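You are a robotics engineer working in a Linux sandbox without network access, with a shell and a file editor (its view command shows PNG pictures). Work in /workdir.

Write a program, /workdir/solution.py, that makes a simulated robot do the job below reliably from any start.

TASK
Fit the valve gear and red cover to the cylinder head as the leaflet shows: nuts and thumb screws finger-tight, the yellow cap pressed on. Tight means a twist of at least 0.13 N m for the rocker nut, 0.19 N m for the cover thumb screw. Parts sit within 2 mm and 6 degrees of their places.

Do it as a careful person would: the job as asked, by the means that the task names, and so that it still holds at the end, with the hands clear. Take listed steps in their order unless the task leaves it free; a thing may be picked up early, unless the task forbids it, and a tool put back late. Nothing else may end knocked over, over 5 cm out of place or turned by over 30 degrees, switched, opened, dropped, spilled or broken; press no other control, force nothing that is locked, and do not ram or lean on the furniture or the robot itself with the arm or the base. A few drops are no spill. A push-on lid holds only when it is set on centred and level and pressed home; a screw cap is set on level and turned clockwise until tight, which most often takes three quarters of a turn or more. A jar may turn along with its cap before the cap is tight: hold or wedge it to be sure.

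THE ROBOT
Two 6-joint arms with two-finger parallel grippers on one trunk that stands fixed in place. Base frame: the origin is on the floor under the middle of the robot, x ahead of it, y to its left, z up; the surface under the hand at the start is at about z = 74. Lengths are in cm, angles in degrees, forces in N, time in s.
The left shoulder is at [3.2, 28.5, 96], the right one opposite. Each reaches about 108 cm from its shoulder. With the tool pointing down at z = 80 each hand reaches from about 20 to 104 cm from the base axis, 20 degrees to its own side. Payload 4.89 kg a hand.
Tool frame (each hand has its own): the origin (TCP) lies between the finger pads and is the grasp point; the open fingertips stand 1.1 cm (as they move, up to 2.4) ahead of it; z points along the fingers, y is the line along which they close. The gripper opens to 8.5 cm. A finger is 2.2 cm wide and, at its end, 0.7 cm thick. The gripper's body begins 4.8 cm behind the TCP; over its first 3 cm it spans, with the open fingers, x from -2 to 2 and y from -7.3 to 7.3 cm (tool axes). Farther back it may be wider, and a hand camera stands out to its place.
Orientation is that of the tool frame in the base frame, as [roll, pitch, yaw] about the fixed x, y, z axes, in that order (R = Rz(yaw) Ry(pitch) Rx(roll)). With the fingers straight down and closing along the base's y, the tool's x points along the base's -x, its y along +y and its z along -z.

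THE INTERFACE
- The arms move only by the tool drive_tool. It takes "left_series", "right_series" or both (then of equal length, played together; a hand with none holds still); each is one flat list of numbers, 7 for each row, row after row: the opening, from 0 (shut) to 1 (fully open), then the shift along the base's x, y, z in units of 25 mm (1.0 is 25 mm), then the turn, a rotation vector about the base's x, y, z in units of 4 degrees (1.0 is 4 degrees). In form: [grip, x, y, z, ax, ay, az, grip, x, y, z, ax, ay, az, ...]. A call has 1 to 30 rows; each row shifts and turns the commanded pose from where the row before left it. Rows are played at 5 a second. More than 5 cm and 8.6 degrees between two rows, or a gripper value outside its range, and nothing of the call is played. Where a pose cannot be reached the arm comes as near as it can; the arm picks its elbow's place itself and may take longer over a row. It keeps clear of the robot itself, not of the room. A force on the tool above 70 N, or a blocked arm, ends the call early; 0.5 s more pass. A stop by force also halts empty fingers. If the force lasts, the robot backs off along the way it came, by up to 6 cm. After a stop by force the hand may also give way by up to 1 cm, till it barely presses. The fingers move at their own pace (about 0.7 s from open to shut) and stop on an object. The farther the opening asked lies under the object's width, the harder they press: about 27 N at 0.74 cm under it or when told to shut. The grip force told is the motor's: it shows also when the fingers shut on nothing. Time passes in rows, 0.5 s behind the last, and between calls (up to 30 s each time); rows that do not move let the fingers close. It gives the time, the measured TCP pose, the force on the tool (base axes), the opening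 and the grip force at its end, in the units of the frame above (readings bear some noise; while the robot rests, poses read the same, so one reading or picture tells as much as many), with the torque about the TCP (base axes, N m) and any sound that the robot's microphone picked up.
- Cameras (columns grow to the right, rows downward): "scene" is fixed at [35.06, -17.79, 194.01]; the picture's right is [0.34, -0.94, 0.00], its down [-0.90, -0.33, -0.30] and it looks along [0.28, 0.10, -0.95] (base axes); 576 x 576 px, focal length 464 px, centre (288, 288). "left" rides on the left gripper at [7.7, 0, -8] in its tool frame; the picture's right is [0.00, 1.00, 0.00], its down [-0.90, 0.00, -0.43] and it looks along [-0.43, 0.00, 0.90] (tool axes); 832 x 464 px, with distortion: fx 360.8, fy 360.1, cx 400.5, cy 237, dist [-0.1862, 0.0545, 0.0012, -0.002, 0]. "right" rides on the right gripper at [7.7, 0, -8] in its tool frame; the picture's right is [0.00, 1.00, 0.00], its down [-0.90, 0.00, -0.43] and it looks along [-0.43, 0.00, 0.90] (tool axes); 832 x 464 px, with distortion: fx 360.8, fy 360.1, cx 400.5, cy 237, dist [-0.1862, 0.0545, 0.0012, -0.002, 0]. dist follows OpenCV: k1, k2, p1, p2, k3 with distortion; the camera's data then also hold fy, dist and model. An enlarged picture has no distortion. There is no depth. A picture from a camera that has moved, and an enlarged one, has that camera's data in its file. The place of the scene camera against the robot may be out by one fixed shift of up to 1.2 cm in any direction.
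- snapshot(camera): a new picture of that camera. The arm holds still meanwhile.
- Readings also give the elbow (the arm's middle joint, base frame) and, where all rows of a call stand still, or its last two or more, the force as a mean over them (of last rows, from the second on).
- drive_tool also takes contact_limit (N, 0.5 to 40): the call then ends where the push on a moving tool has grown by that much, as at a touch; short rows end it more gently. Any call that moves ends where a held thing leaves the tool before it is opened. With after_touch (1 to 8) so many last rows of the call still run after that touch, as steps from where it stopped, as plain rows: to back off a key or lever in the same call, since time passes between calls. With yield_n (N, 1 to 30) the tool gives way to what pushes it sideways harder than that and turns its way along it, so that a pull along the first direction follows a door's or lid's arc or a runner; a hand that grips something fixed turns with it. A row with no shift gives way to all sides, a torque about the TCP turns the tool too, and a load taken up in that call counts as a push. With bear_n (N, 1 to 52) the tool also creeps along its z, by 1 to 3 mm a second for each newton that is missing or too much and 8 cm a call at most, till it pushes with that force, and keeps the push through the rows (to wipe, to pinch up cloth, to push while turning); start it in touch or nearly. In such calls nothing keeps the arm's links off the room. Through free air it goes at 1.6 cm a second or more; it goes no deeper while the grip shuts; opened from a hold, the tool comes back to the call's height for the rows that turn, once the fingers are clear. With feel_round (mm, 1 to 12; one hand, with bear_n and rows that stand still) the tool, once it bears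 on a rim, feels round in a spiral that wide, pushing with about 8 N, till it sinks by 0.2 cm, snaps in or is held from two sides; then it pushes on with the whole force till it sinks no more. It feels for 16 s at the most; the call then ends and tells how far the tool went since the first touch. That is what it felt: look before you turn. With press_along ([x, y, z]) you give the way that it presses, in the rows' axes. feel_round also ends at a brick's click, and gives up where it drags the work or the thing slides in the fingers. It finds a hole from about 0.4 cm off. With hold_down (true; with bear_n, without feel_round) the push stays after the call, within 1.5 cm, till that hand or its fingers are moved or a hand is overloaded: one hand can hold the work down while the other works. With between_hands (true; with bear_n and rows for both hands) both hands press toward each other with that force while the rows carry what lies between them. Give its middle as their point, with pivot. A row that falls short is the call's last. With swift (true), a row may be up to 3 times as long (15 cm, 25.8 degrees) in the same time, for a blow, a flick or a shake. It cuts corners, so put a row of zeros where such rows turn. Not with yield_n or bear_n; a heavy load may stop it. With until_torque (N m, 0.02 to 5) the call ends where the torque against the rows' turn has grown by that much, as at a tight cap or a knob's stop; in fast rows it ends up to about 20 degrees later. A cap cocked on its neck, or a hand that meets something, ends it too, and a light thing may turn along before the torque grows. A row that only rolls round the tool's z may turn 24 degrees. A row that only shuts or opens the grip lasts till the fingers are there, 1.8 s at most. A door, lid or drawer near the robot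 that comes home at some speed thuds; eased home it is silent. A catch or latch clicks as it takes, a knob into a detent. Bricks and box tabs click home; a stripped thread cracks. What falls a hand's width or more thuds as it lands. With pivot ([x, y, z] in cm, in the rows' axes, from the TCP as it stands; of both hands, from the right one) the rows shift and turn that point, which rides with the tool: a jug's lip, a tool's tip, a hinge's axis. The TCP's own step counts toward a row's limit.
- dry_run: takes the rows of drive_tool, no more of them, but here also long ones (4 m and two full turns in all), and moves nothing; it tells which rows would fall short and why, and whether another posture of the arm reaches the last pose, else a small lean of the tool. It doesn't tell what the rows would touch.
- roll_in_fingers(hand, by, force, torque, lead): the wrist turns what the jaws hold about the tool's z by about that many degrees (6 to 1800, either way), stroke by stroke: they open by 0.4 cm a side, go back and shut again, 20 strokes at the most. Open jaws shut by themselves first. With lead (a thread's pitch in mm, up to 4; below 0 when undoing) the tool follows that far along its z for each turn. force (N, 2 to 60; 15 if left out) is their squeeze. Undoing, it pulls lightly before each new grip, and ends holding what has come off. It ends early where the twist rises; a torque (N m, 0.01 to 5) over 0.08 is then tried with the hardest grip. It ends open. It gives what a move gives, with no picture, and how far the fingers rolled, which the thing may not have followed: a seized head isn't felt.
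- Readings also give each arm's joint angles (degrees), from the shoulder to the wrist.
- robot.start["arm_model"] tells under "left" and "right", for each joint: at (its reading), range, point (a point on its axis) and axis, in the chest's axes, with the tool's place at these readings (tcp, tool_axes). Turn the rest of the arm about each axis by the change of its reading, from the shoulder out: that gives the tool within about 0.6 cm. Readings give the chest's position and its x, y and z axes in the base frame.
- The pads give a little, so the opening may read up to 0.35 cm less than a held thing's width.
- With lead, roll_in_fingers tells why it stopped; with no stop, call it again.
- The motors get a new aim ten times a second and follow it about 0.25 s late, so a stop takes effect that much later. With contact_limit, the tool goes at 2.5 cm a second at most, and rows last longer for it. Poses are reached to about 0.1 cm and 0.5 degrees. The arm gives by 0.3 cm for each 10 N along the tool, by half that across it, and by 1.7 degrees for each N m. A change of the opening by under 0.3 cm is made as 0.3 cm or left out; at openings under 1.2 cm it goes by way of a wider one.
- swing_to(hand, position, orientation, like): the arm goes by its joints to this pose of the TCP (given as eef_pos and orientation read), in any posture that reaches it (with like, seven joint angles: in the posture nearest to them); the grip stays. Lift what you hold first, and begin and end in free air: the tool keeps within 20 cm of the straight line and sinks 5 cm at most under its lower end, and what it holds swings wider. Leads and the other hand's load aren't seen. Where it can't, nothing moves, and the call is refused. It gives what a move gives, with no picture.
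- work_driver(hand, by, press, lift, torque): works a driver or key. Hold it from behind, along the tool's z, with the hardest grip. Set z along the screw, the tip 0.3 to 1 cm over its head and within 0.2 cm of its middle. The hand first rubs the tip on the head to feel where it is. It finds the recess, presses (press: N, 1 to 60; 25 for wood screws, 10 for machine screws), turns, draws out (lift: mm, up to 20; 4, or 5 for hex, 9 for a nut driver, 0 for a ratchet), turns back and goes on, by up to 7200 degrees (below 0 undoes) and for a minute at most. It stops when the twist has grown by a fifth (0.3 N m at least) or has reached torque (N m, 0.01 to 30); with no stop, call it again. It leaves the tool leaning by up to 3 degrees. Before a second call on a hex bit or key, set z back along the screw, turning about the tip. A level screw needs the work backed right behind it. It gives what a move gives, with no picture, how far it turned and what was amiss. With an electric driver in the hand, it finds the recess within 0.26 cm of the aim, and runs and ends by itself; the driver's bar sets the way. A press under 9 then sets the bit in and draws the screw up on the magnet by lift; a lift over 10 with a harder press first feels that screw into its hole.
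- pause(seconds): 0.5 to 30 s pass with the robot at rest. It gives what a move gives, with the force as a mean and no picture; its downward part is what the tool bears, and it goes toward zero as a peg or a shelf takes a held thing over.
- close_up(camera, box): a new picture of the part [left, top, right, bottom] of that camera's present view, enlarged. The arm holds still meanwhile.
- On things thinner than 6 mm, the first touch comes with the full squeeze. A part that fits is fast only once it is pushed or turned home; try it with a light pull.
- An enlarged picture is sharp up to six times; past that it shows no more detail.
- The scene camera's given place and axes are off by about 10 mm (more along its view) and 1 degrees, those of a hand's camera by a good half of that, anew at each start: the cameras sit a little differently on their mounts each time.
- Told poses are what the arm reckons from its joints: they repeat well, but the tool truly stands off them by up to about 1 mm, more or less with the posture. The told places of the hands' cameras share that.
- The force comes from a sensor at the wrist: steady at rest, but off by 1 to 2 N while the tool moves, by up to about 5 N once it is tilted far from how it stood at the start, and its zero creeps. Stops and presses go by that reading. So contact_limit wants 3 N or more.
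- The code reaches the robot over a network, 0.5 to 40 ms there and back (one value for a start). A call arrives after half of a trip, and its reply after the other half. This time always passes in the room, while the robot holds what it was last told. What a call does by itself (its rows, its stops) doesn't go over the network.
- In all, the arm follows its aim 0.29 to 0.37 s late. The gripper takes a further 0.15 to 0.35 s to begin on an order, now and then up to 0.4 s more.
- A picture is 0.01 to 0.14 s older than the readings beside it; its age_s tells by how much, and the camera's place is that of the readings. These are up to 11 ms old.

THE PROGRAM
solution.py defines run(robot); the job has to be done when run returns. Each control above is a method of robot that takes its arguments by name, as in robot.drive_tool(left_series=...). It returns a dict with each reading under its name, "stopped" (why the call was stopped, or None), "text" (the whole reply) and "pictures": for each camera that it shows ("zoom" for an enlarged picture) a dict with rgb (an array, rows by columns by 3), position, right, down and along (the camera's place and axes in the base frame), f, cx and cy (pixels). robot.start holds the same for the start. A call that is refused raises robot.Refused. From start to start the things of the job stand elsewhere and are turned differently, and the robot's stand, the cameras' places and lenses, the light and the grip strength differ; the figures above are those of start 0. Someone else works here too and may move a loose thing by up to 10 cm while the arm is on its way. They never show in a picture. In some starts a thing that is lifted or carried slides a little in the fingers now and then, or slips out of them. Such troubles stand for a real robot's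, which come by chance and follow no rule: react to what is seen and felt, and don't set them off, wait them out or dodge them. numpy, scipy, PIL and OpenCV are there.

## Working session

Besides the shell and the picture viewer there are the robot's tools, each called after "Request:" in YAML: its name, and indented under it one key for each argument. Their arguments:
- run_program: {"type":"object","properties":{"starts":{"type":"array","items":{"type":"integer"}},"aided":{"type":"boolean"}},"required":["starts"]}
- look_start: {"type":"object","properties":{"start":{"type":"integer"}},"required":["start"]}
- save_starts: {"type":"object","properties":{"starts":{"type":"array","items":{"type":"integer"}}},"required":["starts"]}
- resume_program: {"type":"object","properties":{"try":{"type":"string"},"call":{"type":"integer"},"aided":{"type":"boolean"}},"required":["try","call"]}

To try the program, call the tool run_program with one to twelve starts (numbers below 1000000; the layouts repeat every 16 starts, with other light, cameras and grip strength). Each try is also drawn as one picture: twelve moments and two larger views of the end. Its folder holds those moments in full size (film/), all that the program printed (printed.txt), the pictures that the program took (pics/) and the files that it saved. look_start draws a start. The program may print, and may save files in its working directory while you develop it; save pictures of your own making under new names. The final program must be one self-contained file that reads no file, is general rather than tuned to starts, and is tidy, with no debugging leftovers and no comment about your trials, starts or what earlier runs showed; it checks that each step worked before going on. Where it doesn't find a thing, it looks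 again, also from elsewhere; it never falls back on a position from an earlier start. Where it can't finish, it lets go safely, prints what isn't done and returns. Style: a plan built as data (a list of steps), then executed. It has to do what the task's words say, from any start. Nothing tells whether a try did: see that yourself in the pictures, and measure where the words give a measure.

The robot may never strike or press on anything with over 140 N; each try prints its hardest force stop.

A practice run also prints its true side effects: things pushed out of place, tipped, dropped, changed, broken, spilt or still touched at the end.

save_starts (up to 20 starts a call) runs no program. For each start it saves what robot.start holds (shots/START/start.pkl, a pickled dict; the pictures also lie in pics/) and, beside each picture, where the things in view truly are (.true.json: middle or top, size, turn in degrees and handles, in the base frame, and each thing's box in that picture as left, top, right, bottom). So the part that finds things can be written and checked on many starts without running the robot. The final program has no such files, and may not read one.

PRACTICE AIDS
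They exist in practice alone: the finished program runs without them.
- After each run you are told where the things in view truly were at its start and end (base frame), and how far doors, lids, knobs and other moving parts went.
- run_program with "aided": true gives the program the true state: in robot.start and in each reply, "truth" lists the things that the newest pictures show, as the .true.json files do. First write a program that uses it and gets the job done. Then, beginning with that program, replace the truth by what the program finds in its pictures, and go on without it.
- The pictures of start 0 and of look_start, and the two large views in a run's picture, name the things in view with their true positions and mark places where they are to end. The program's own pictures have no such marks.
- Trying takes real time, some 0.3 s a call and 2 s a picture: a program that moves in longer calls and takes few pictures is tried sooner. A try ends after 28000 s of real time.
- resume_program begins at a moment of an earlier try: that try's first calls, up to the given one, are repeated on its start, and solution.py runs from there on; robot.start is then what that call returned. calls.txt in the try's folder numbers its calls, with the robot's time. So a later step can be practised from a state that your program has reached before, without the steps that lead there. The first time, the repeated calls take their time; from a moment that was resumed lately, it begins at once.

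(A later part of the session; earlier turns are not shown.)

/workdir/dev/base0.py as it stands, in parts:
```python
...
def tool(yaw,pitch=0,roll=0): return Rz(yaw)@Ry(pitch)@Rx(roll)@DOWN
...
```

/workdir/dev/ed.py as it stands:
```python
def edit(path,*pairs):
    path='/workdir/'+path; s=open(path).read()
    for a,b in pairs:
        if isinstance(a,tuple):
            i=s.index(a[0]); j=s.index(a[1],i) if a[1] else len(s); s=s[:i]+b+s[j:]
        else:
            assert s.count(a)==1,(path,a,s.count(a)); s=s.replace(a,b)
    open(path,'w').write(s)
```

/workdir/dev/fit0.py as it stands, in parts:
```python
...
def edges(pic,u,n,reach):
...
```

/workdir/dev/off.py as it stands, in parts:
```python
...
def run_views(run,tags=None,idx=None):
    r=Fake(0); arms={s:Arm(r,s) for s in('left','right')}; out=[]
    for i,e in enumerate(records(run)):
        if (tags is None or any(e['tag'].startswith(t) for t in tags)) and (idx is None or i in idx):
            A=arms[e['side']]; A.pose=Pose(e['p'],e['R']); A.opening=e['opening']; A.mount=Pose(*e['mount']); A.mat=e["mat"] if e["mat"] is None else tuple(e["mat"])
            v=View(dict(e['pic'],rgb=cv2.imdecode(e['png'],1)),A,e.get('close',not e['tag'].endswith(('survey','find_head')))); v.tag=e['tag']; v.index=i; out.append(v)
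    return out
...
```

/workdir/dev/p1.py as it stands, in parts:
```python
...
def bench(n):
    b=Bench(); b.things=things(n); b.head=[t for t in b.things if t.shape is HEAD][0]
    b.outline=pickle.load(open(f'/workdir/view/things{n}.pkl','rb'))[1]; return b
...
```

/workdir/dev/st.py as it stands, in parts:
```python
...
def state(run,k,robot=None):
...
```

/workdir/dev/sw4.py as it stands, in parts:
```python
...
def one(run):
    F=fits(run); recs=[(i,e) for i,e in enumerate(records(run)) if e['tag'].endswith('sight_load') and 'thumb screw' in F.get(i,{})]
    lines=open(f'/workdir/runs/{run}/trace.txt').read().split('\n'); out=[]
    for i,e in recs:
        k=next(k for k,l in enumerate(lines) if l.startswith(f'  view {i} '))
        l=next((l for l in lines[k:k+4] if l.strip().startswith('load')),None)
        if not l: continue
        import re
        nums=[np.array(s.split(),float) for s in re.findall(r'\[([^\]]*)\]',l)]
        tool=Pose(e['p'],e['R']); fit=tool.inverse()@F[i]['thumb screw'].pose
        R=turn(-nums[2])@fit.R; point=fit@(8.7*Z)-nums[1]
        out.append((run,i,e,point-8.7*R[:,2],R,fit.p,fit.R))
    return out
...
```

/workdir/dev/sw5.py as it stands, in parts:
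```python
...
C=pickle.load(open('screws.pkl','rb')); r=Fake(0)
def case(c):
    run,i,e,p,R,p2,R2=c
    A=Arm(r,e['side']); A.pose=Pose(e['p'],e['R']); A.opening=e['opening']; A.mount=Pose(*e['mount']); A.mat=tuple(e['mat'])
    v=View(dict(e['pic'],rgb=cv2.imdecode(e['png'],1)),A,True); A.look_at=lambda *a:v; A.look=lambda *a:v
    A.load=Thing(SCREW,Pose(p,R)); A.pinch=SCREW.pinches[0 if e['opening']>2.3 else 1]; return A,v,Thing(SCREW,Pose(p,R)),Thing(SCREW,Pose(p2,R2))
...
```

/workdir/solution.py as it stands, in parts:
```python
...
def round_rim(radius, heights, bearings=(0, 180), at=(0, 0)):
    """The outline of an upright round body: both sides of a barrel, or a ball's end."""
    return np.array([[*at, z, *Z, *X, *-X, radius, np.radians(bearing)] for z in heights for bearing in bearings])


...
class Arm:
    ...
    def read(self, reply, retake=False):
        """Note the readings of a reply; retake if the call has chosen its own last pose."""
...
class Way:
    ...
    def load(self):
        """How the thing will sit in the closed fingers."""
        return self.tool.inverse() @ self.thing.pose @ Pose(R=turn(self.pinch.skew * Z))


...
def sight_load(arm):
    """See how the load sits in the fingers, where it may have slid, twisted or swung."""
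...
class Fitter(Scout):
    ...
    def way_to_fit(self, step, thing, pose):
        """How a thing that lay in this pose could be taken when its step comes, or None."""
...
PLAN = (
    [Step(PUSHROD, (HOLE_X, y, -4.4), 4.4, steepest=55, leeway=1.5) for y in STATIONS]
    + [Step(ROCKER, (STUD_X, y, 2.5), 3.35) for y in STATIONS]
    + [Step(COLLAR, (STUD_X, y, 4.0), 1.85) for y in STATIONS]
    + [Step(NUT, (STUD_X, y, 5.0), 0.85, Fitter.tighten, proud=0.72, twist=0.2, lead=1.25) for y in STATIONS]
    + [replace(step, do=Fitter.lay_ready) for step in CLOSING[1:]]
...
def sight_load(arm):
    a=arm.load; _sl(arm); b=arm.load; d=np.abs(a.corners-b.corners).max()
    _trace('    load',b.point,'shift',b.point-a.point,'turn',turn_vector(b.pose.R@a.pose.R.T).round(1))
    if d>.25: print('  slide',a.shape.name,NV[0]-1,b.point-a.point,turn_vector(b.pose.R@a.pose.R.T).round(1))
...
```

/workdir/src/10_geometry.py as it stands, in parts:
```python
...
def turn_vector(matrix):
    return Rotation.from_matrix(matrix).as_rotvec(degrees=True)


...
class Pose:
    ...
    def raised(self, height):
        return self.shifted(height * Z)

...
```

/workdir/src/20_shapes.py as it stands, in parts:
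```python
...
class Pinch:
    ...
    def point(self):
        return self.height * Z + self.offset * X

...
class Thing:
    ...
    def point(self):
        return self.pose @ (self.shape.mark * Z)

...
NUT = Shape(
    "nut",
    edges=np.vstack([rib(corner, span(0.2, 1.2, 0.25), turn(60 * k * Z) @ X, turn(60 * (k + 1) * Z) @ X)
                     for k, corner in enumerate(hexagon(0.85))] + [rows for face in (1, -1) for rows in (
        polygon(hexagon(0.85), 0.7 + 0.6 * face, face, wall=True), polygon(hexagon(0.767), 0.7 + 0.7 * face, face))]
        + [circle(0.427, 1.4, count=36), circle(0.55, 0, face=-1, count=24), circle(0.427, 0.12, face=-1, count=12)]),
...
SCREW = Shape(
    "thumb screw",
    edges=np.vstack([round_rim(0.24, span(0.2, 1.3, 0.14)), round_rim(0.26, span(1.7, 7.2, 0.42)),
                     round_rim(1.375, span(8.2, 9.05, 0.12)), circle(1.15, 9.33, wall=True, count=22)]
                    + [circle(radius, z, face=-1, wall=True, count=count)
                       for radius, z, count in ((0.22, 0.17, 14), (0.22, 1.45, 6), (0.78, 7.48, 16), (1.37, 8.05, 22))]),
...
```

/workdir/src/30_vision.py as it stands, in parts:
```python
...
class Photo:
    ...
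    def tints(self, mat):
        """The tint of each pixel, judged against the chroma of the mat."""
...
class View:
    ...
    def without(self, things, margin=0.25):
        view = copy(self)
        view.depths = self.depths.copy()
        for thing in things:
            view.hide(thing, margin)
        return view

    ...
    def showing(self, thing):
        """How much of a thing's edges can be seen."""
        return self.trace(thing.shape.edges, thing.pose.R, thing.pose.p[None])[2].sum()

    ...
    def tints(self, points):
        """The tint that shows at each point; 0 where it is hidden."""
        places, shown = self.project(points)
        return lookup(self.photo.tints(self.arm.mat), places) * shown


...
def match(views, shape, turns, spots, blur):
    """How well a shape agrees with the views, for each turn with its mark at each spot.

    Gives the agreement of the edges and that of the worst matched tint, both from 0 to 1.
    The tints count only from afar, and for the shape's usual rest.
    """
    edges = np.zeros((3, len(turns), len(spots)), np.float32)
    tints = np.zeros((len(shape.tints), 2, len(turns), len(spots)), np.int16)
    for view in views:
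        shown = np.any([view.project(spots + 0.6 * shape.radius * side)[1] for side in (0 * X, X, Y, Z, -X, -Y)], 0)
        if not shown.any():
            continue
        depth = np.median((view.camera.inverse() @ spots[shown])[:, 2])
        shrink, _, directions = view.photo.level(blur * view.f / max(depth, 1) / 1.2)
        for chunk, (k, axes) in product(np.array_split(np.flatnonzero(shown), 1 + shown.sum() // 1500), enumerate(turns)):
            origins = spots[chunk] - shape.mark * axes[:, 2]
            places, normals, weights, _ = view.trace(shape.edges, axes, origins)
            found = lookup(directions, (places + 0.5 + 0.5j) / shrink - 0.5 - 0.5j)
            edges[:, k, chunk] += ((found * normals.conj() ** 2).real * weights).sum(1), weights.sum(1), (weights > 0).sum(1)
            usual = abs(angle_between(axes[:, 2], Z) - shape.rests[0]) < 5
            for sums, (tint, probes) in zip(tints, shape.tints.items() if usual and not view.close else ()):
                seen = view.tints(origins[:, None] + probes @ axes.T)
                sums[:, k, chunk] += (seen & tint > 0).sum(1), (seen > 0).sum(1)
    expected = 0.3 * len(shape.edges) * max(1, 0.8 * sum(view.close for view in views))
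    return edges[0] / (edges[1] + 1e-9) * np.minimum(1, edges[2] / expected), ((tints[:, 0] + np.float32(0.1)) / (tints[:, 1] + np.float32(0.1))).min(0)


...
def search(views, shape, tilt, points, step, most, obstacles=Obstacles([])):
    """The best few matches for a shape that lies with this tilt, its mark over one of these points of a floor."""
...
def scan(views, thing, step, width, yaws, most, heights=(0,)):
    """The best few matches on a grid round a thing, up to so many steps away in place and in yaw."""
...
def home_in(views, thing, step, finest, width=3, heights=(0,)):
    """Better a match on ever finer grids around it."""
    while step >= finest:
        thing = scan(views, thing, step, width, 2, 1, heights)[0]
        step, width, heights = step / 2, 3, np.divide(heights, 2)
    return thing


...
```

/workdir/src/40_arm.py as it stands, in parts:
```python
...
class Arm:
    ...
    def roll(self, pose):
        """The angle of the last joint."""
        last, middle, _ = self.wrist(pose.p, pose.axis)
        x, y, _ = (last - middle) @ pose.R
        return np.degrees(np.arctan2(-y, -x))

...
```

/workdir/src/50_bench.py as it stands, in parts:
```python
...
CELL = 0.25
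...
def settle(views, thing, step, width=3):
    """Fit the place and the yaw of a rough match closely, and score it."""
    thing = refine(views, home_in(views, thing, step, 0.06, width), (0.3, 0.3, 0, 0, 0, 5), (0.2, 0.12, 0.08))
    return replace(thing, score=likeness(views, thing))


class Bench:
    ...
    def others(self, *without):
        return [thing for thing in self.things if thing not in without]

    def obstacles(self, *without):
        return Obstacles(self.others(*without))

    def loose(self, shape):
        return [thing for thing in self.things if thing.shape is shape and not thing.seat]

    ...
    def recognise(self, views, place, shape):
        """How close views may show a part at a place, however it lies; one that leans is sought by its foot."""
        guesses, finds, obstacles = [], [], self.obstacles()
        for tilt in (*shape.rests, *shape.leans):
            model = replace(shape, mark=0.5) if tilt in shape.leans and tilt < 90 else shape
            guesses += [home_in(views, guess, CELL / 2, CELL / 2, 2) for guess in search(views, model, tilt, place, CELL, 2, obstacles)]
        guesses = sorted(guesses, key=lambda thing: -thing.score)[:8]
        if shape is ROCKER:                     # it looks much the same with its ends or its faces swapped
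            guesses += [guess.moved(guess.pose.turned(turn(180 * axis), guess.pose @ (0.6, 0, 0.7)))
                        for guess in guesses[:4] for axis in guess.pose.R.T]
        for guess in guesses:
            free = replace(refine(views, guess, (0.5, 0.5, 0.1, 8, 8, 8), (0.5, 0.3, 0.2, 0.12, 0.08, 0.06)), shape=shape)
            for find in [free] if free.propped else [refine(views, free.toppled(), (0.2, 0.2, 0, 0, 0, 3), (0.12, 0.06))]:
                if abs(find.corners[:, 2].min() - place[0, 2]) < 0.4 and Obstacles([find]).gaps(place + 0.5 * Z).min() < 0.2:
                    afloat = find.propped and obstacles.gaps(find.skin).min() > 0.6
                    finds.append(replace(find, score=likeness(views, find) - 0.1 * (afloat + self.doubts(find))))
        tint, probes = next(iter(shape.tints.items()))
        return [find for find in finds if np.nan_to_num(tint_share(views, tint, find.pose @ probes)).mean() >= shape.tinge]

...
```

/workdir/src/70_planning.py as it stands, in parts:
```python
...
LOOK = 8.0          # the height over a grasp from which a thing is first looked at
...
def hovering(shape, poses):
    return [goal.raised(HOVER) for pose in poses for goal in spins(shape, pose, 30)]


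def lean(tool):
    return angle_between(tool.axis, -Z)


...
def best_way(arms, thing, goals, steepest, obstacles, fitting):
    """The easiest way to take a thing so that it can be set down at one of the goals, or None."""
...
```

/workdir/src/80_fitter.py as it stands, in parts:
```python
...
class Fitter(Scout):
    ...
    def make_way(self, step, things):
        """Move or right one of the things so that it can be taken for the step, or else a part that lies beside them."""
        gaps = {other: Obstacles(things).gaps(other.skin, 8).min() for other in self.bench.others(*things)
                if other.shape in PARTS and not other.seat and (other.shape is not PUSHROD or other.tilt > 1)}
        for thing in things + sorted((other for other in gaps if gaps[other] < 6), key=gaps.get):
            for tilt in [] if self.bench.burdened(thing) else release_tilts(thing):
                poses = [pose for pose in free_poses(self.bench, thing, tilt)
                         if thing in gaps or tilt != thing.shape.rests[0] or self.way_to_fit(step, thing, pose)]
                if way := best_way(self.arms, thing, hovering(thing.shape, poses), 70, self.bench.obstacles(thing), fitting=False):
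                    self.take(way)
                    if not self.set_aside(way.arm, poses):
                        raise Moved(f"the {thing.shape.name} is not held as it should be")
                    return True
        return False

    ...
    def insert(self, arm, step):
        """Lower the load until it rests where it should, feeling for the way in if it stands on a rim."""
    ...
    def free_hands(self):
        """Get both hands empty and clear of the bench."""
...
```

View /workdir/view/b.png

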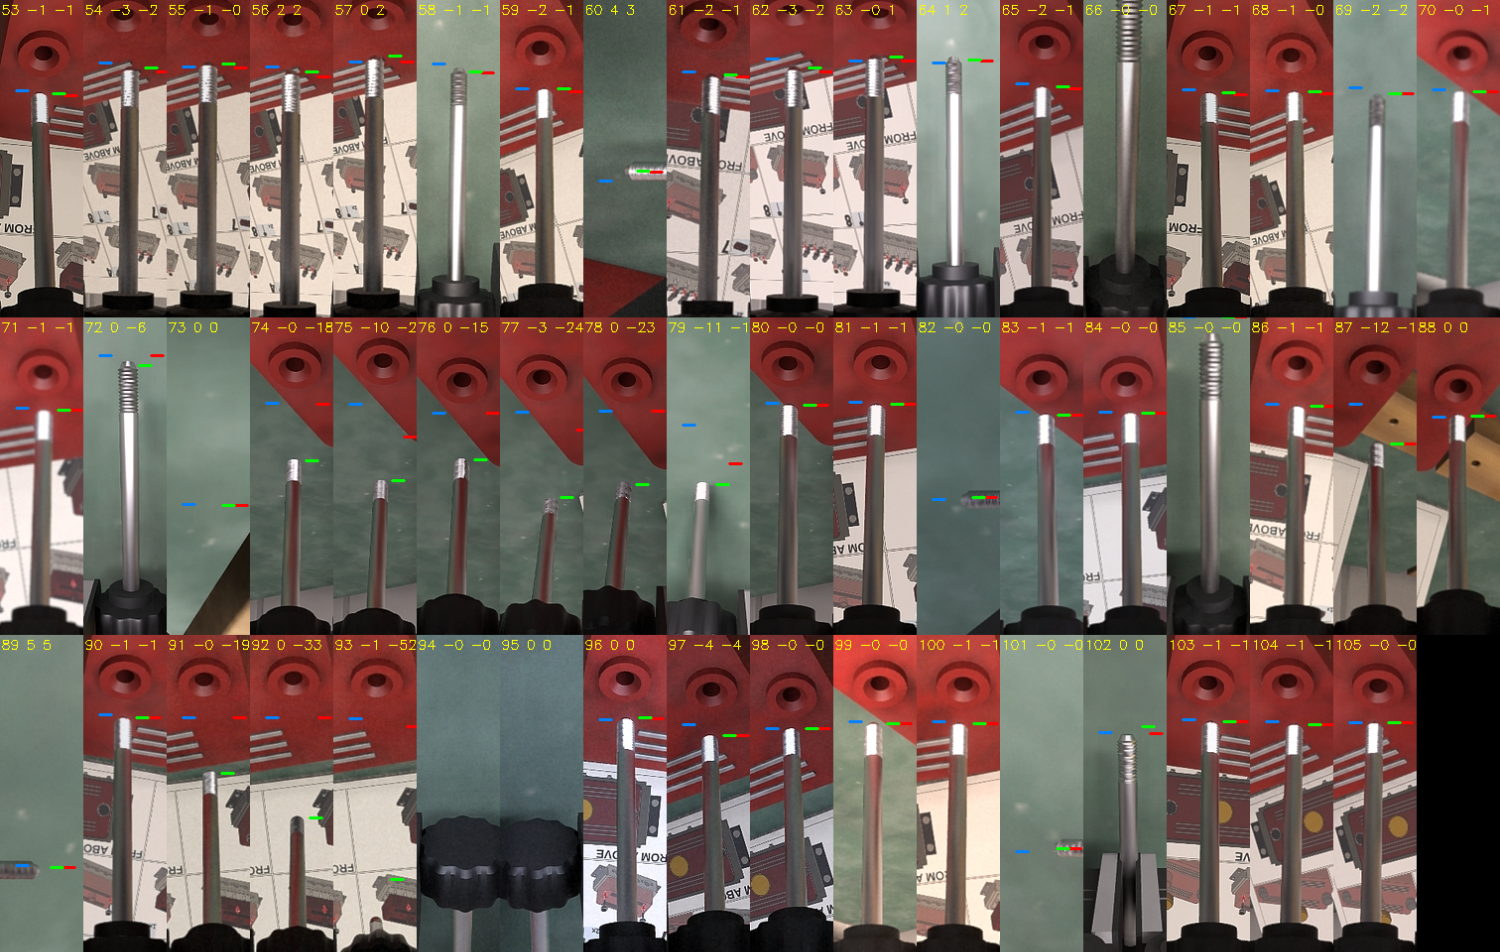

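View /workdir/view/a.png

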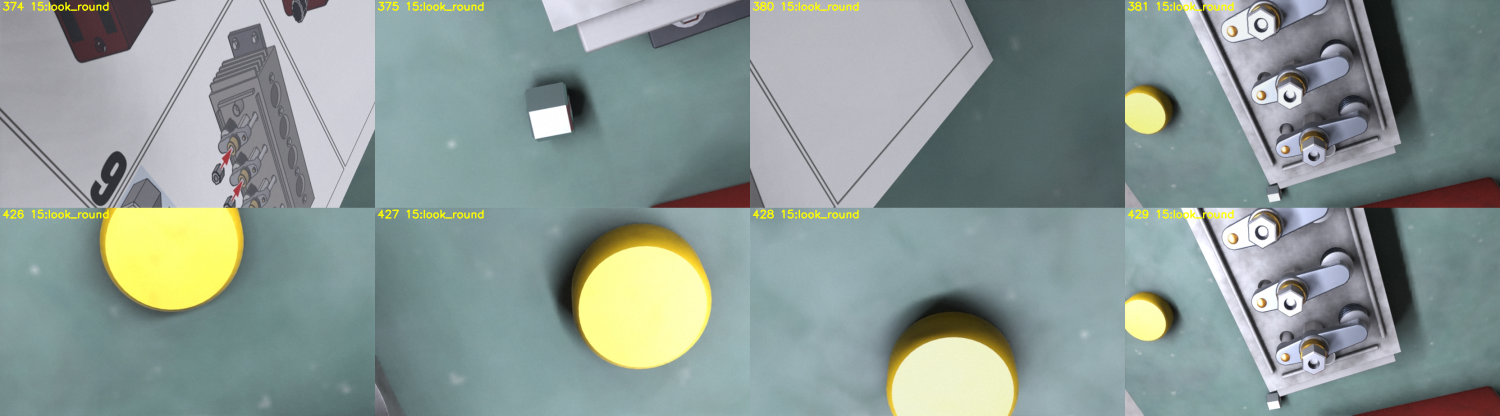

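```bash
cd /workdir/dev; export OMP_NUM_THREADS=1 OPENBLAS_NUM_THREADS=1; cat st.py; cat > si2.py <<'EOF'
from st import *
from v import fits
def test(run,k,idx,pick):
    f=state(run,k); f=f[0] if isinstance(f,tuple) else f
    for i,reach in idx:
        v=run_views(run,idx=[i])[0]; t=pick(f); p0=t.pose; A=v.arm; A.look_at=lambda *a:v
        vs=[v.without(f.bench.others(t),0.1)]
        s=settle(vs,scan(vs,t,.1,round(reach*10),round(reach*10) if t.usual else 3,1)[0],.06,1)
        print(run,i,'showing %.2f'%(vs[0].showing(t)/v.showing(t)),'score %.2f'%s.score,s.point,s.pose.axis,'shift %.2f'%np.abs(s.corners-t.corners).max())
near=lambda p:(lambda f:min(f.bench.loose(NUT),key=lambda t:np.linalg.norm(t.point[:2]-p)))
test('034_start129',14,[(129,1.2),(130,.5),(131,.3)],near((71.5,-29.6)))
test('034_start127',15,[(304,1.2),(305,1.2),(306,.5),(307,.3),(352,1.2),(354,.5),(355,.3),(390,1.2)],near((54,-29)))
EOF
python si2.py; cd ..; for r in runs/032_start1* runs/034_start1*; do awk '/view [0-9]* sight$/{v=$2;getline; if($1=="fit" && $NF<0.5) print FILENAME,v,$2,$3,$NF}' $r/trace.txt; done | sed 's#runs/##;s#/trace.txt##' | awk '{print $1,$2,$3,$NF}' | tr '\n' ';'
```

```text
# load a saved state offline
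from v import *
import io
class _Dummy:
    def __setstate__(s,st): s.__dict__.update(st if isinstance(st,dict) else {})
def state(run,k,robot=None):
    class U(pickle.Unpickler):
        def persistent_load(s,i):
            if i=='robot': return robot
            if isinstance(i,int): return PLAN[i]
            if isinstance(i,tuple): return globals()[i[1]] if len(i)==3 else SH[i[0]].pinches[i[1]]
            return SH[i]
    return U(open(f'/workdir/runs/{run}/state_{k:02d}.pkl','rb')).load()[0]
034_start129 129 showing 1.00 score 1.27 [ 71.52 -29.59  74.8 ] [0. 0. 1.] shift 0.05
034_start129 130 showing 0.95 score 1.16 [ 71.54 -29.58  74.8 ] [0. 0. 1.] shift 0.03
034_start129 131 showing 0.07 score 0.00 [ 71.2  -29.94  74.8 ] [0. 0. 1.] shift 0.80
034_start127 304 showing 1.00 score 0.57 [ 54.11 -29.07  74.86] [ 0.99 -0.14 -0.  ] shift 0.04
034_start127 305 showing 1.00 score 0.56 [ 54.12 -29.08  74.86] [ 0.99 -0.15 -0.  ] shift 0.05
034_start127 306 showing 1.00 score 0.55 [ 54.09 -29.07  74.86] [ 0.99 -0.15 -0.  ] shift 0.07
034_start127 307 showing 1.00 score 0.59 [ 54.07 -29.07  74.86] [ 0.99 -0.15 -0.  ] shift 0.09
034_start127 352 showing 1.00 score 0.58 [ 54.12 -29.05  74.86] [ 0.99 -0.15 -0.  ] shift 0.04
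034_start127 354 showing 1.00 score 0.59 [ 54.1  -29.06  74.86] [ 0.99 -0.14 -0.  ] shift 0.05
034_start127 355 showing 1.00 score 0.62 [ 54.09 -29.07  74.86] [ 0.99 -0.15 -0.  ] shift 0.07
034_start127 390 showing 1.00 score 0.58 [ 54.13 -29.05  74.86] [ 0.99 -0.14 -0.  ] shift 0.03
032_start110 119 collar 0.10;032_start112 145 thumb 0.47;032_start114 160 thumb 0.49;032_start117 110 collar 0.42;032_start117 255 thumb 0.49;032_start119 69 rocker 0.07;034_start121 205 nut 0.05;034_start122 100 collar 0.05;034_start123 122 nut 0.18;034_start126 89 collar 0.12;034_start127 213 rocker 0.43;034_start127 304 nut 0.45;034_start127 305 nut 0.46;034_start127 306 nut 0.36;034_start127 307 nut 0.25;034_start127 352 nut 0.46;034_start127 353 nut 0.45;034_start127 354 nut 0.32;034_start127 355 nut 0.24;034_start127 389 nut 0.45;034_start127 390 nut 0.40;034_start127 391 nut 0.45;034_start127 392 nut 0.45;034_start128 177 nut 0.44;034_start128 178 nut 0.49;034_start128 190 nut 0.36;034_start128 191 nut 0.40;034_start128 192 nut 0.35;034_start128 221 thumb 0.46;034_start128 222 thumb 0.44;034_start129 131 nut 0.00;034_start129 154 nut 0.00;034_start129 173 nut 0.00;034_start129 196 nut 0.00;034_start129 236 nut 0.00;034_start129 276 nut 0.00;
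```

```bash
cd /workdir; export OMP_NUM_THREADS=1 OPENBLAS_NUM_THREADS=1; cat > /tmp/e3.py <<'EOF'
import sys; sys.path.insert(0,'/workdir/dev')
from ed import edit
import glob
f=lambda p: glob.glob('/workdir/src/'+p+'*')[0][9:]
edit(f('80'),('''    if arm.pinch is SCREW.pinches[0] and abs(seen.pose.axis @ closing) < 0.5:''','''    if arm.pinch is SCREW.pinches[0]:'''),
('''                trouble = error
''','''                trouble = error
                for arm in self.arms:
                    arm.mishaps.append(arm.aim)
'''),
('''            with suppress(Trouble):
                self.free_hands()
            with suppress(Trouble):
''','''            with suppress(Trouble, self.robot.Refused):
                self.free_hands()
            with suppress(Trouble, self.robot.Refused):
'''))
edit(f('40'),('''to keep clear of the robot itself
''','''to keep clear of the robot itself
        self.mishaps = []               # poses in which something went wrong; others are tried first
'''))
edit(f('70'),(('def strain(','def crowding'),'''def count_alike(poses, tool, distance):
    """How many of the poses are turned much like this one, and stand over a place within that distance."""
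    return sum(np.hypot(*(pose.p - tool.p)[:2]) < distance and np.linalg.norm(turn_vector(pose.R @ tool.R.T)) < 25
               for pose in poses)


def strain(arm, tool):
    """How awkward a pose is for an arm; infinite if it cannot get there from above."""
    slack = min(arm.slack(tool), arm.slack(tool.raised(LOOK)))
    if slack < 0.7 or count_alike(arm.balked, tool, 12):
        return np.inf
    return (max(0, 1 - slack / 4) + (lean(tool) / 30) ** 2 + (tool.R[2, 1] / 0.25) ** 2 + (arm.roll(tool) / 130) ** 2
            + max(0, -arm.sign * tool.p[1] / 25) ** 2 + 1.5 * count_alike(arm.mishaps, tool, 2))


'''))
EOF
python /tmp/e3.py; cat mk.sh; ./mk.sh; cat src/10*; sed -n 1,135p src/20*; awk 'length>130{print FILENAME":"FNR": "length}' src/*
```

```text
#!/bin/bash
cd /workdir; cat src/[0-9]*.py "$@" > solution.py; python -m py_compile solution.py && echo ok
ok
"""Fit the valve gear, the red cover and the yellow cap to the cylinder head.

Everything is found by matching edge models to the pictures of the hand cameras, which are first
calibrated on the head itself. Lengths are in cm, angles in degrees, forces in N, twists in N m.
"""
from contextlib import suppress
from copy import copy
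from dataclasses import dataclass, replace
from functools import cache, cached_property, lru_cache
from itertools import product, takewhile
from typing import Callable

import cv2
import numpy as np
from scipy.ndimage import gaussian_filter
from scipy.optimize import least_squares
from scipy.spatial import ConvexHull
from scipy.spatial.transform import Rotation

TABLE = 74.0
X, Y, Z = np.eye(3)


class Trouble(Exception):
    """Something did not work out; the text says what."""


class Moved(Trouble):
    """A thing is not quite where it should be, but it is known where it is."""


# ---------------------------------------------------------------- geometry

def turn(vector):
    """The rotation matrix for a rotation vector in degrees."""
    return Rotation.from_rotvec(np.array(vector, float), degrees=True).as_matrix()


def turn_vector(matrix):
    return Rotation.from_matrix(matrix).as_rotvec(degrees=True)


def unit(vector):
    return vector / np.linalg.norm(vector)


def angle_between(a, b):
    return np.degrees(np.arctan2(np.linalg.norm(np.cross(a, b)), a @ b))


def turn_onto(a, b):
    """The shortest rotation that takes direction a to direction b."""
    return turn(unit(np.cross(a, b) + 1e-12) * angle_between(a, b))


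def wrap(angle, period=360):
    return (angle + period / 2) % period - period / 2


def grid(*axes):
    return np.stack(np.meshgrid(*axes, indexing="ij"), -1).reshape(-1, len(axes))


def span(low, high, step):
    """Evenly spaced values from low to high, at most step apart."""
    return np.linspace(low, high, int(np.ceil((high - low) / step - 1e-6)) + 1)


BALL = np.array([unit(p) for p in grid(*[(-1, 0, 1)] * 3) if p.any()])       # directions all round


class Pose:
    """A frame with origin p and axes R; @ composes frames and carries points."""

    def __init__(self, p=(0, 0, 0), R=np.eye(3)):
        self.p, self.R = np.array(p, float), R

    def __matmul__(self, other):
        if isinstance(other, Pose):
            return Pose(self @ other.p, self.R @ other.R)
        return np.asarray(other) @ self.R.T + self.p

    def inverse(self):
        return Pose(-self.p @ self.R, self.R.T)

    def shifted(self, shift):
        return Pose(self.p + shift, self.R)

    def raised(self, height):
        return self.shifted(height * Z)

    def turned(self, matrix, about):
        return Pose(about + matrix @ (self.p - about), matrix @ self.R)

    @property
    def axis(self):
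        return self.R[:, 2]

    @property
    def yaw(self):
        return np.degrees(np.arctan2(-self.R[0, 1], self.R[1, 1]))


def pointing_down(yaw, tilt=0):
    """Tool axes; yaw 0 has the camera on the robot's side, tilt swings the fingers toward it."""
    return turn(yaw * Z) @ turn(tilt * Y) @ np.diag([-1.0, 1, -1])


# ---------------------------------------------------------------- what the things look like
# An edge sample is a row of: point, tangent, the normals of the two faces that meet there (it
# shows if either faces the camera), and for the rim of a round body its radius and bearing.

MAT, GREY, WARM, RED, DARK, OTHER = 1, 2, 4, 8, 16, 32       # tints; warm are brass, wood and yellow


def edge_rows(points, tangents, face, wall):
    """Samples of a level edge on a top (face 1) or bottom (-1), with an outer wall or without."""
    faces = np.tile(face * Z, (len(points), 1))
    walls = np.cross(tangents, Z) if wall else faces
    return np.c_[points, tangents, faces, walls, np.zeros((len(points), 2))]


def circle(radius, z, at=(0, 0), face=1, wall=False, arc=(0, 360), count=20):
    angles = np.radians(arc[0] + (arc[1] - arc[0]) * (np.arange(count) + 0.5) / count)
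    outward = np.c_[np.cos(angles), np.sin(angles), np.zeros(count)]
    return edge_rows([*at, z] + radius * outward, np.cross(Z, outward), face, wall)


def shoulder(radius, z, count):
    """A top edge that is so rounded that it shows only as an outline, on the far side."""
    rows = circle(radius, z, wall=True, count=count)
    rows[:, 6:12] = np.tile(0.3 * Z - rows[:, 9:12], 2)
    return rows


def line(a, b, face=1, wall=False, count=10):
    a, b = np.array(a, float), np.array(b, float)
    points = a + (b - a) * (np.arange(count)[:, None] + 0.5) / count
    return edge_rows(points, np.tile(unit(b - a), (count, 1)), face, wall)


def polygon(corners, z, face=1, wall=False, spacing=0.25):
    return np.vstack([line([*a, z], [*b, z], face, wall, round(np.hypot(*np.subtract(b, a)) / spacing))
                      for a, b in zip(corners, np.roll(corners, -1, 0))])


def rectangle(x, y):
    return [(x, -y), (x, y), (-x, y), (-x, -y)]


def hexagon(flat):
    return [(turn((30 + 60 * k) * Z) @ X)[:2] * flat / np.cos(np.pi / 6) for k in range(6)]


def round_rim(radius, heights, bearings=(0, 180), at=(0, 0)):
    """The outline of an upright round body: both sides of a barrel, or a ball's end."""
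    return np.array([[*at, z, *Z, *X, *-X, radius, np.radians(bearing)] for z in heights for bearing in bearings])


def rib(at, heights, face, wall):
    """An upright edge between two faces."""
    return np.array([[*at, z, *Z, *face, *wall, 0, 0] for z in heights])


def rocker_outline(z, face):
    return np.vstack(
        [circle(0.73, z, (x, 0), face, True, (bearing - 80, bearing + 80), 10) for x, bearing in ((3.6, 0), (-2.4, 180))]
        + [line(*[(x, y * side, z) for x, y in ends[::side]], face, True, count) for side in (-1, 1)
           for ends, count in ((((3.6, 0.73), (1.0, 0.95)), 10), (((-1.0, 0.9), (-2.4, 0.73)), 6))])


def rocker_flank(side):
    """What shows on one side of a rocker: the hub, and the lip that guides it on the valve."""
    return np.vstack(
        [rib((x, y * side), span(low, high, 0.09), side * Y, side * Y)
         for x, y, low, high in ((-0.56, 0.95, 0.4, 1.0), (0.6, 0.93, 0.4, 1.0), (3.17, 0.68, 0.05, 0.23), (4.0, 0.68, 0.05, 0.23))]
        + [line(*[(x, 0.68 * side, 0) for x in (4.0, 3.17)[::side]], -1, True, 6),
           circle(1.1, 0.3, face=-1, wall=True, arc=(90 * side - 30, 90 * side + 30), count=5)])


def box(x, y, z):
    return grid(x, y, z).astype(float)


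def drum(radius, z, at=(0, 0), sides=8):
    return np.array([(*at, height) + radius * outward for height in z for outward in around(0, 360 // sides)])


def around(first, step):
    """Level directions at even steps."""
    return tuple(turn(bearing * Z) @ X for bearing in range(first, first + 360, step))


ASLANT = tuple(unit(level + side * Z) for level in around(0, 30) for side in (-1, 1))


@dataclass(eq=False)
class Pinch:
    """A place where the fingers can hold a shape."""
    height: float                       # on the shape's z axis
    width: float
    drop: float                         # how far the fingertips may reach below it
    closings: tuple = around(0, 15)     # the lines along which they may close
    past: float = np.inf                # how far they may reach past it
    skew: float = 0.0                   # by how much they turn the shape as they close
    offset: float = 0.0                 # along the shape's x axis

    @property
    def point(self):
        return self.height * Z + self.offset * X

    @property
    def opening(self):
        """How wide the fingers stand on their way to it."""
        return round(self.width + 0.9 + 0.055 * abs(self.skew), 1)


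@dataclass(eq=False)
class Shape:
    name: str
    edges: np.ndarray
    solids: list                        # the corner points of convex pieces
    tints: dict                         # tint -> points that show it; it is sought by the first
    mark: float = 0.0                   # the height of the point that it is sought and turned by
    rests: tuple = (0,)                 # the tilts of its z axis with which it lies, the usual one first
    leans: tuple = ()                   # those with which it may lie propped up
    pivots: tuple = (Y,)                # the axes about which it tips over
    symmetry: float = 360               # the turn about z after which it looks the same; 0 if round
    swing: float = 180                  # how far it may stand turned from the robot's heading
    fair: float = 0.8                   # how well its edges match when it is seen as usual
    tinge: float = 0.0                  # how much of its first tint shows at least, however it lies
    pinches: tuple = ()

    @property
    def radius(self):
        return np.linalg.norm(self.edges[:, :3] - self.mark * Z, axis=1).max()

    @cached_property
    def planes(self):
        return [np.unique(ConvexHull(solid).equations.round(4), axis=0) for solid in self.solids]

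    def lying(self, tilt):
        """The ways in which it lies on the table with this tilt, but for its place and its yaw."""
src/20_shapes.py:68: 132
src/20_shapes.py:255: 134
src/20_shapes.py:371: 135
src/30_vision.py:163: 152
src/50_bench.py:119: 136
src/80_fitter.py:135: 131
```

```bash
cd /workdir; export OMP_NUM_THREADS=1 OPENBLAS_NUM_THREADS=1; python - <<'EOF'
import ast,re,builtins,symtable
s=open('solution.py').read(); t=ast.parse(s)
names=set()
for n in ast.walk(t):
    if isinstance(n,(ast.FunctionDef,ast.ClassDef)): names.add(n.name)
    if isinstance(n,(ast.Import,ast.ImportFrom)): names|={a.asname or a.name for a in n.names}
    if isinstance(n,ast.Name) and isinstance(n.ctx,ast.Store): names.add(n.id)
    if isinstance(n,ast.Attribute) and isinstance(n.ctx,ast.Store): names.add(n.attr)
print('once:',[n for n in sorted(names) if len(re.findall(r'\b'+re.escape(n)+r'\b',s))<2])
g={}; exec(compile(s,'s','exec'),g)
def walk(tb):
    for y in tb.get_symbols():
        if y.is_global() and y.is_referenced() and y.get_name() not in g and not hasattr(builtins,y.get_name()): print('undefined',tb.get_name(),y.get_name())
    for c in tb.get_children(): walk(c)
walk(symtable.symtable(s,'s','exec'))
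print(len(s.split('\n')), [l for l in s.split('\n') if 'print(' in l])
EOF
cd dev; cat > t9.py <<'EOF'
from st import *
f=state('034_start129',14)
for a in f.arms: a.mishaps=[]
t=min(f.bench.loose(NUT),key=lambda t:np.linalg.norm(t.point[:2]-(71.5,-29.6)))
for k in range(5):
    t0=time.time(); w=f.way_to_fit(PLAN[14],t,t.pose); print(w.arm.side,w.tool.p,'%.0f'%w.tool.yaw,'%.1fs'%(time.time()-t0)); w.arm.mishaps.append(w.tool)
EOF
python t9.py
```

```text
once: ['__matmul__']
undefined top p
undefined top y
undefined top rows
undefined top solid
undefined top k
undefined top x
undefined top face
undefined top corner
undefined top z
undefined top side
undefined top rim
undefined top radius
undefined top count
undefined top step
1877 ['                print(f"Trying again: {error}.")', '        print("All parts are fitted.")', '        print(f"Stopped: {trouble}. Not fitted: {\', \'.join(step.shape.name for step in steps if step.do is Fitter.fit)}.")']
right [ 71.56 -29.58  76.62] 87 0.1s
right [ 71.56 -29.58  76.62] -93 0.0s
right [ 71.56 -29.58  76.62] 87 0.1s
right [ 71.56 -29.58  76.62] -93 0.1s
right [ 71.56 -29.58  76.62] 87 0.1s
```

```bash
cd /workdir; export OMP_NUM_THREADS=1 OPENBLAS_NUM_THREADS=1; sed -n '255p;371p' src/20*; cat > /tmp/e4.py <<'EOF'
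import sys; sys.path.insert(0,'/workdir/dev')
from ed import edit
import glob
f=lambda p: glob.glob('/workdir/src/'+p+'*')[0][9:]
edit(f('20'),('''side * Y, side * Y)
         for x, y, low, high in ((-0.56, 0.95, 0.4, 1.0), (0.6, 0.93, 0.4, 1.0), (3.17, 0.68, 0.05, 0.23), (4.0, 0.68, 0.05, 0.23))]''',
'''side * Y, side * Y) for x, y, low, high in (
            (-0.56, 0.95, 0.4, 1.0), (0.6, 0.93, 0.4, 1.0), (3.17, 0.68, 0.05, 0.23), (4.0, 0.68, 0.05, 0.23))]'''))
edit(f('30'),('''    return edges[0] / (edges[1] + 1e-9) * np.minimum(1, edges[2] / expected), ((tints[:, 0] + np.float32(0.1)) / (tints[:, 1] + np.float32(0.1))).min(0)''',
'''    shares = (tints[:, 0] + np.float32(0.1)) / (tints[:, 1] + np.float32(0.1))
    return edges[0] / (edges[1] + 1e-9) * np.minimum(1, edges[2] / expected), shares.min(0)'''))
edit(f('50'),('''            guesses += [home_in(views, guess, CELL / 2, CELL / 2, 2) for guess in search(views, model, tilt, place, CELL, 2, obstacles)]''',
'''            guesses += [home_in(views, guess, CELL / 2, CELL / 2, 2)
                        for guess in search(views, model, tilt, place, CELL, 2, obstacles)]'''))
edit(f('80'),('''                if way := best_way(self.arms, thing, hovering(thing.shape, poses), 70, self.bench.obstacles(thing), fitting=False):''',
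'''                goals = hovering(thing.shape, poses)
                if way := best_way(self.arms, thing, goals, 70, self.bench.obstacles(thing), fitting=False):'''))
EOF
python /tmp/e4.py; sed -n '250,262p;366,374p' src/20*
```

```text
         circle(0.73, 0, (-2.4, 0), -1, True), circle(0.55, 0, (-2.4, 0), -1, count=14), round_rim(0.73, (0.05, 0.2), at=(-2.4, 0))]),
        self.low, self.high = (np.reshape([bound(corners, 0) for corners, _, _ in self.solids], (-1, 3)) for bound in (np.min, np.max))
ROCKER = Shape(
    "rocker",
    edges=np.vstack(
        [circle(1.1, 1.5, wall=True, count=28), circle(0.435, 1.5, count=28), circle(0.35, 1.28, (-2.4, 0), count=10),
         rocker_outline(1.07, 1), rocker_outline(0.3, -1), rocker_flank(1), rocker_flank(-1), circle(0.435, 0.3, face=-1),
         circle(0.73, 0, (-2.4, 0), -1, True), circle(0.55, 0, (-2.4, 0), -1, count=14), round_rim(0.73, (0.05, 0.2), at=(-2.4, 0))]),
    solids=[drum(1.12, (0.3, 1.5), sides=12), np.vstack([drum(0.75, (0, 1.2), (x, 0)) for x in (-2.4, 3.6)])],
    tints={GREY: grid((-1.6, 1.6, 2.4, 3.2), (-0.3, 0.3), [1.07]), WARM: circle(0.12, 1.3, (-2.4, 0), count=4)[:, :3]},
    mark=0.85, rests=(0, 90, 180), pivots=(X, -X), fair=0.75,
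    pinches=(*(Pinch(0.85, 2.4, 0.6, around(90 + skew, 180), skew=skew) for skew in (0, 25, -25, 50, -50)),
             Pinch(0.7, 7.5, 0.5, (X, -X), offset=0.6), Pinch(0.85, 1.3, 0.6, (Z, -Z))))

COLLAR = Shape(
class Obstacles:
    """Some things as convex solids."""

    def __init__(self, things):
        self.solids = [solid for thing in things for solid in thing.solids]
        self.low, self.high = (np.reshape([bound(corners, 0) for corners, _, _ in self.solids], (-1, 3)) for bound in (np.min, np.max))

    def gaps(self, points, most=3.0):
        """Each point's distance from the nearest solid (below 0 inside), counted up to most."""
```

```bash
cd /workdir; export OMP_NUM_THREADS=1 OPENBLAS_NUM_THREADS=1; python - <<'EOF'
import sys; sys.path.insert(0,'/workdir/dev')
from ed import edit
import glob
f=lambda p: glob.glob('/workdir/src/'+p+'*')[0][9:]
edit(f('20'),('''-1, count=14), round_rim(0.73, (0.05, 0.2), at=(-2.4, 0))]),''','''-1, count=14),
         round_rim(0.73, (0.05, 0.2), at=(-2.4, 0))]),'''),
('''for corners, _, _ in self.solids], (-1, 3)) for bound''','''for corners, _, _ in self.solids], (-1, 3))
                               for bound'''))
EOF
./mk.sh; awk 'length>130' solution.py; cd dev; python si2.py | head -5; python t9.py | head -2; python - <<'EOF'
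from sw5 import *
for n in (74,91,3):
    A,v,prior,old=case(C[n]); t=time.time(); sight_load(A); print(turn_vector(A.load.pose.R@prior.pose.R.T),time.time()-t)
EOF
cd ..; rm -rf src_bak_035; cp -r src src_bak_035; grep -c "_trace\|pickle" solution.py
```

```text
ok
034_start129 129 showing 1.00 score 1.27 [ 71.52 -29.59  74.8 ] [0. 0. 1.] shift 0.05
034_start129 130 showing 0.95 score 1.16 [ 71.54 -29.58  74.8 ] [0. 0. 1.] shift 0.03
034_start129 131 showing 0.07 score 0.00 [ 71.2  -29.94  74.8 ] [0. 0. 1.] shift 0.80
034_start127 304 showing 1.00 score 0.57 [ 54.11 -29.07  74.86] [ 0.99 -0.14 -0.  ] shift 0.04
034_start127 305 showing 1.00 score 0.56 [ 54.12 -29.08  74.86] [ 0.99 -0.15 -0.  ] shift 0.05
right [ 71.56 -29.58  76.62] 87 0.1s
right [ 71.56 -29.58  76.62] -93 0.0s
[  0.64 -18.27  -0.6 ] 0.4515411853790283
[  0.17 -18.51  -0.  ] 0.5591206550598145
[-0.12 -0.92  0.11] 0.4397716522216797
0
```

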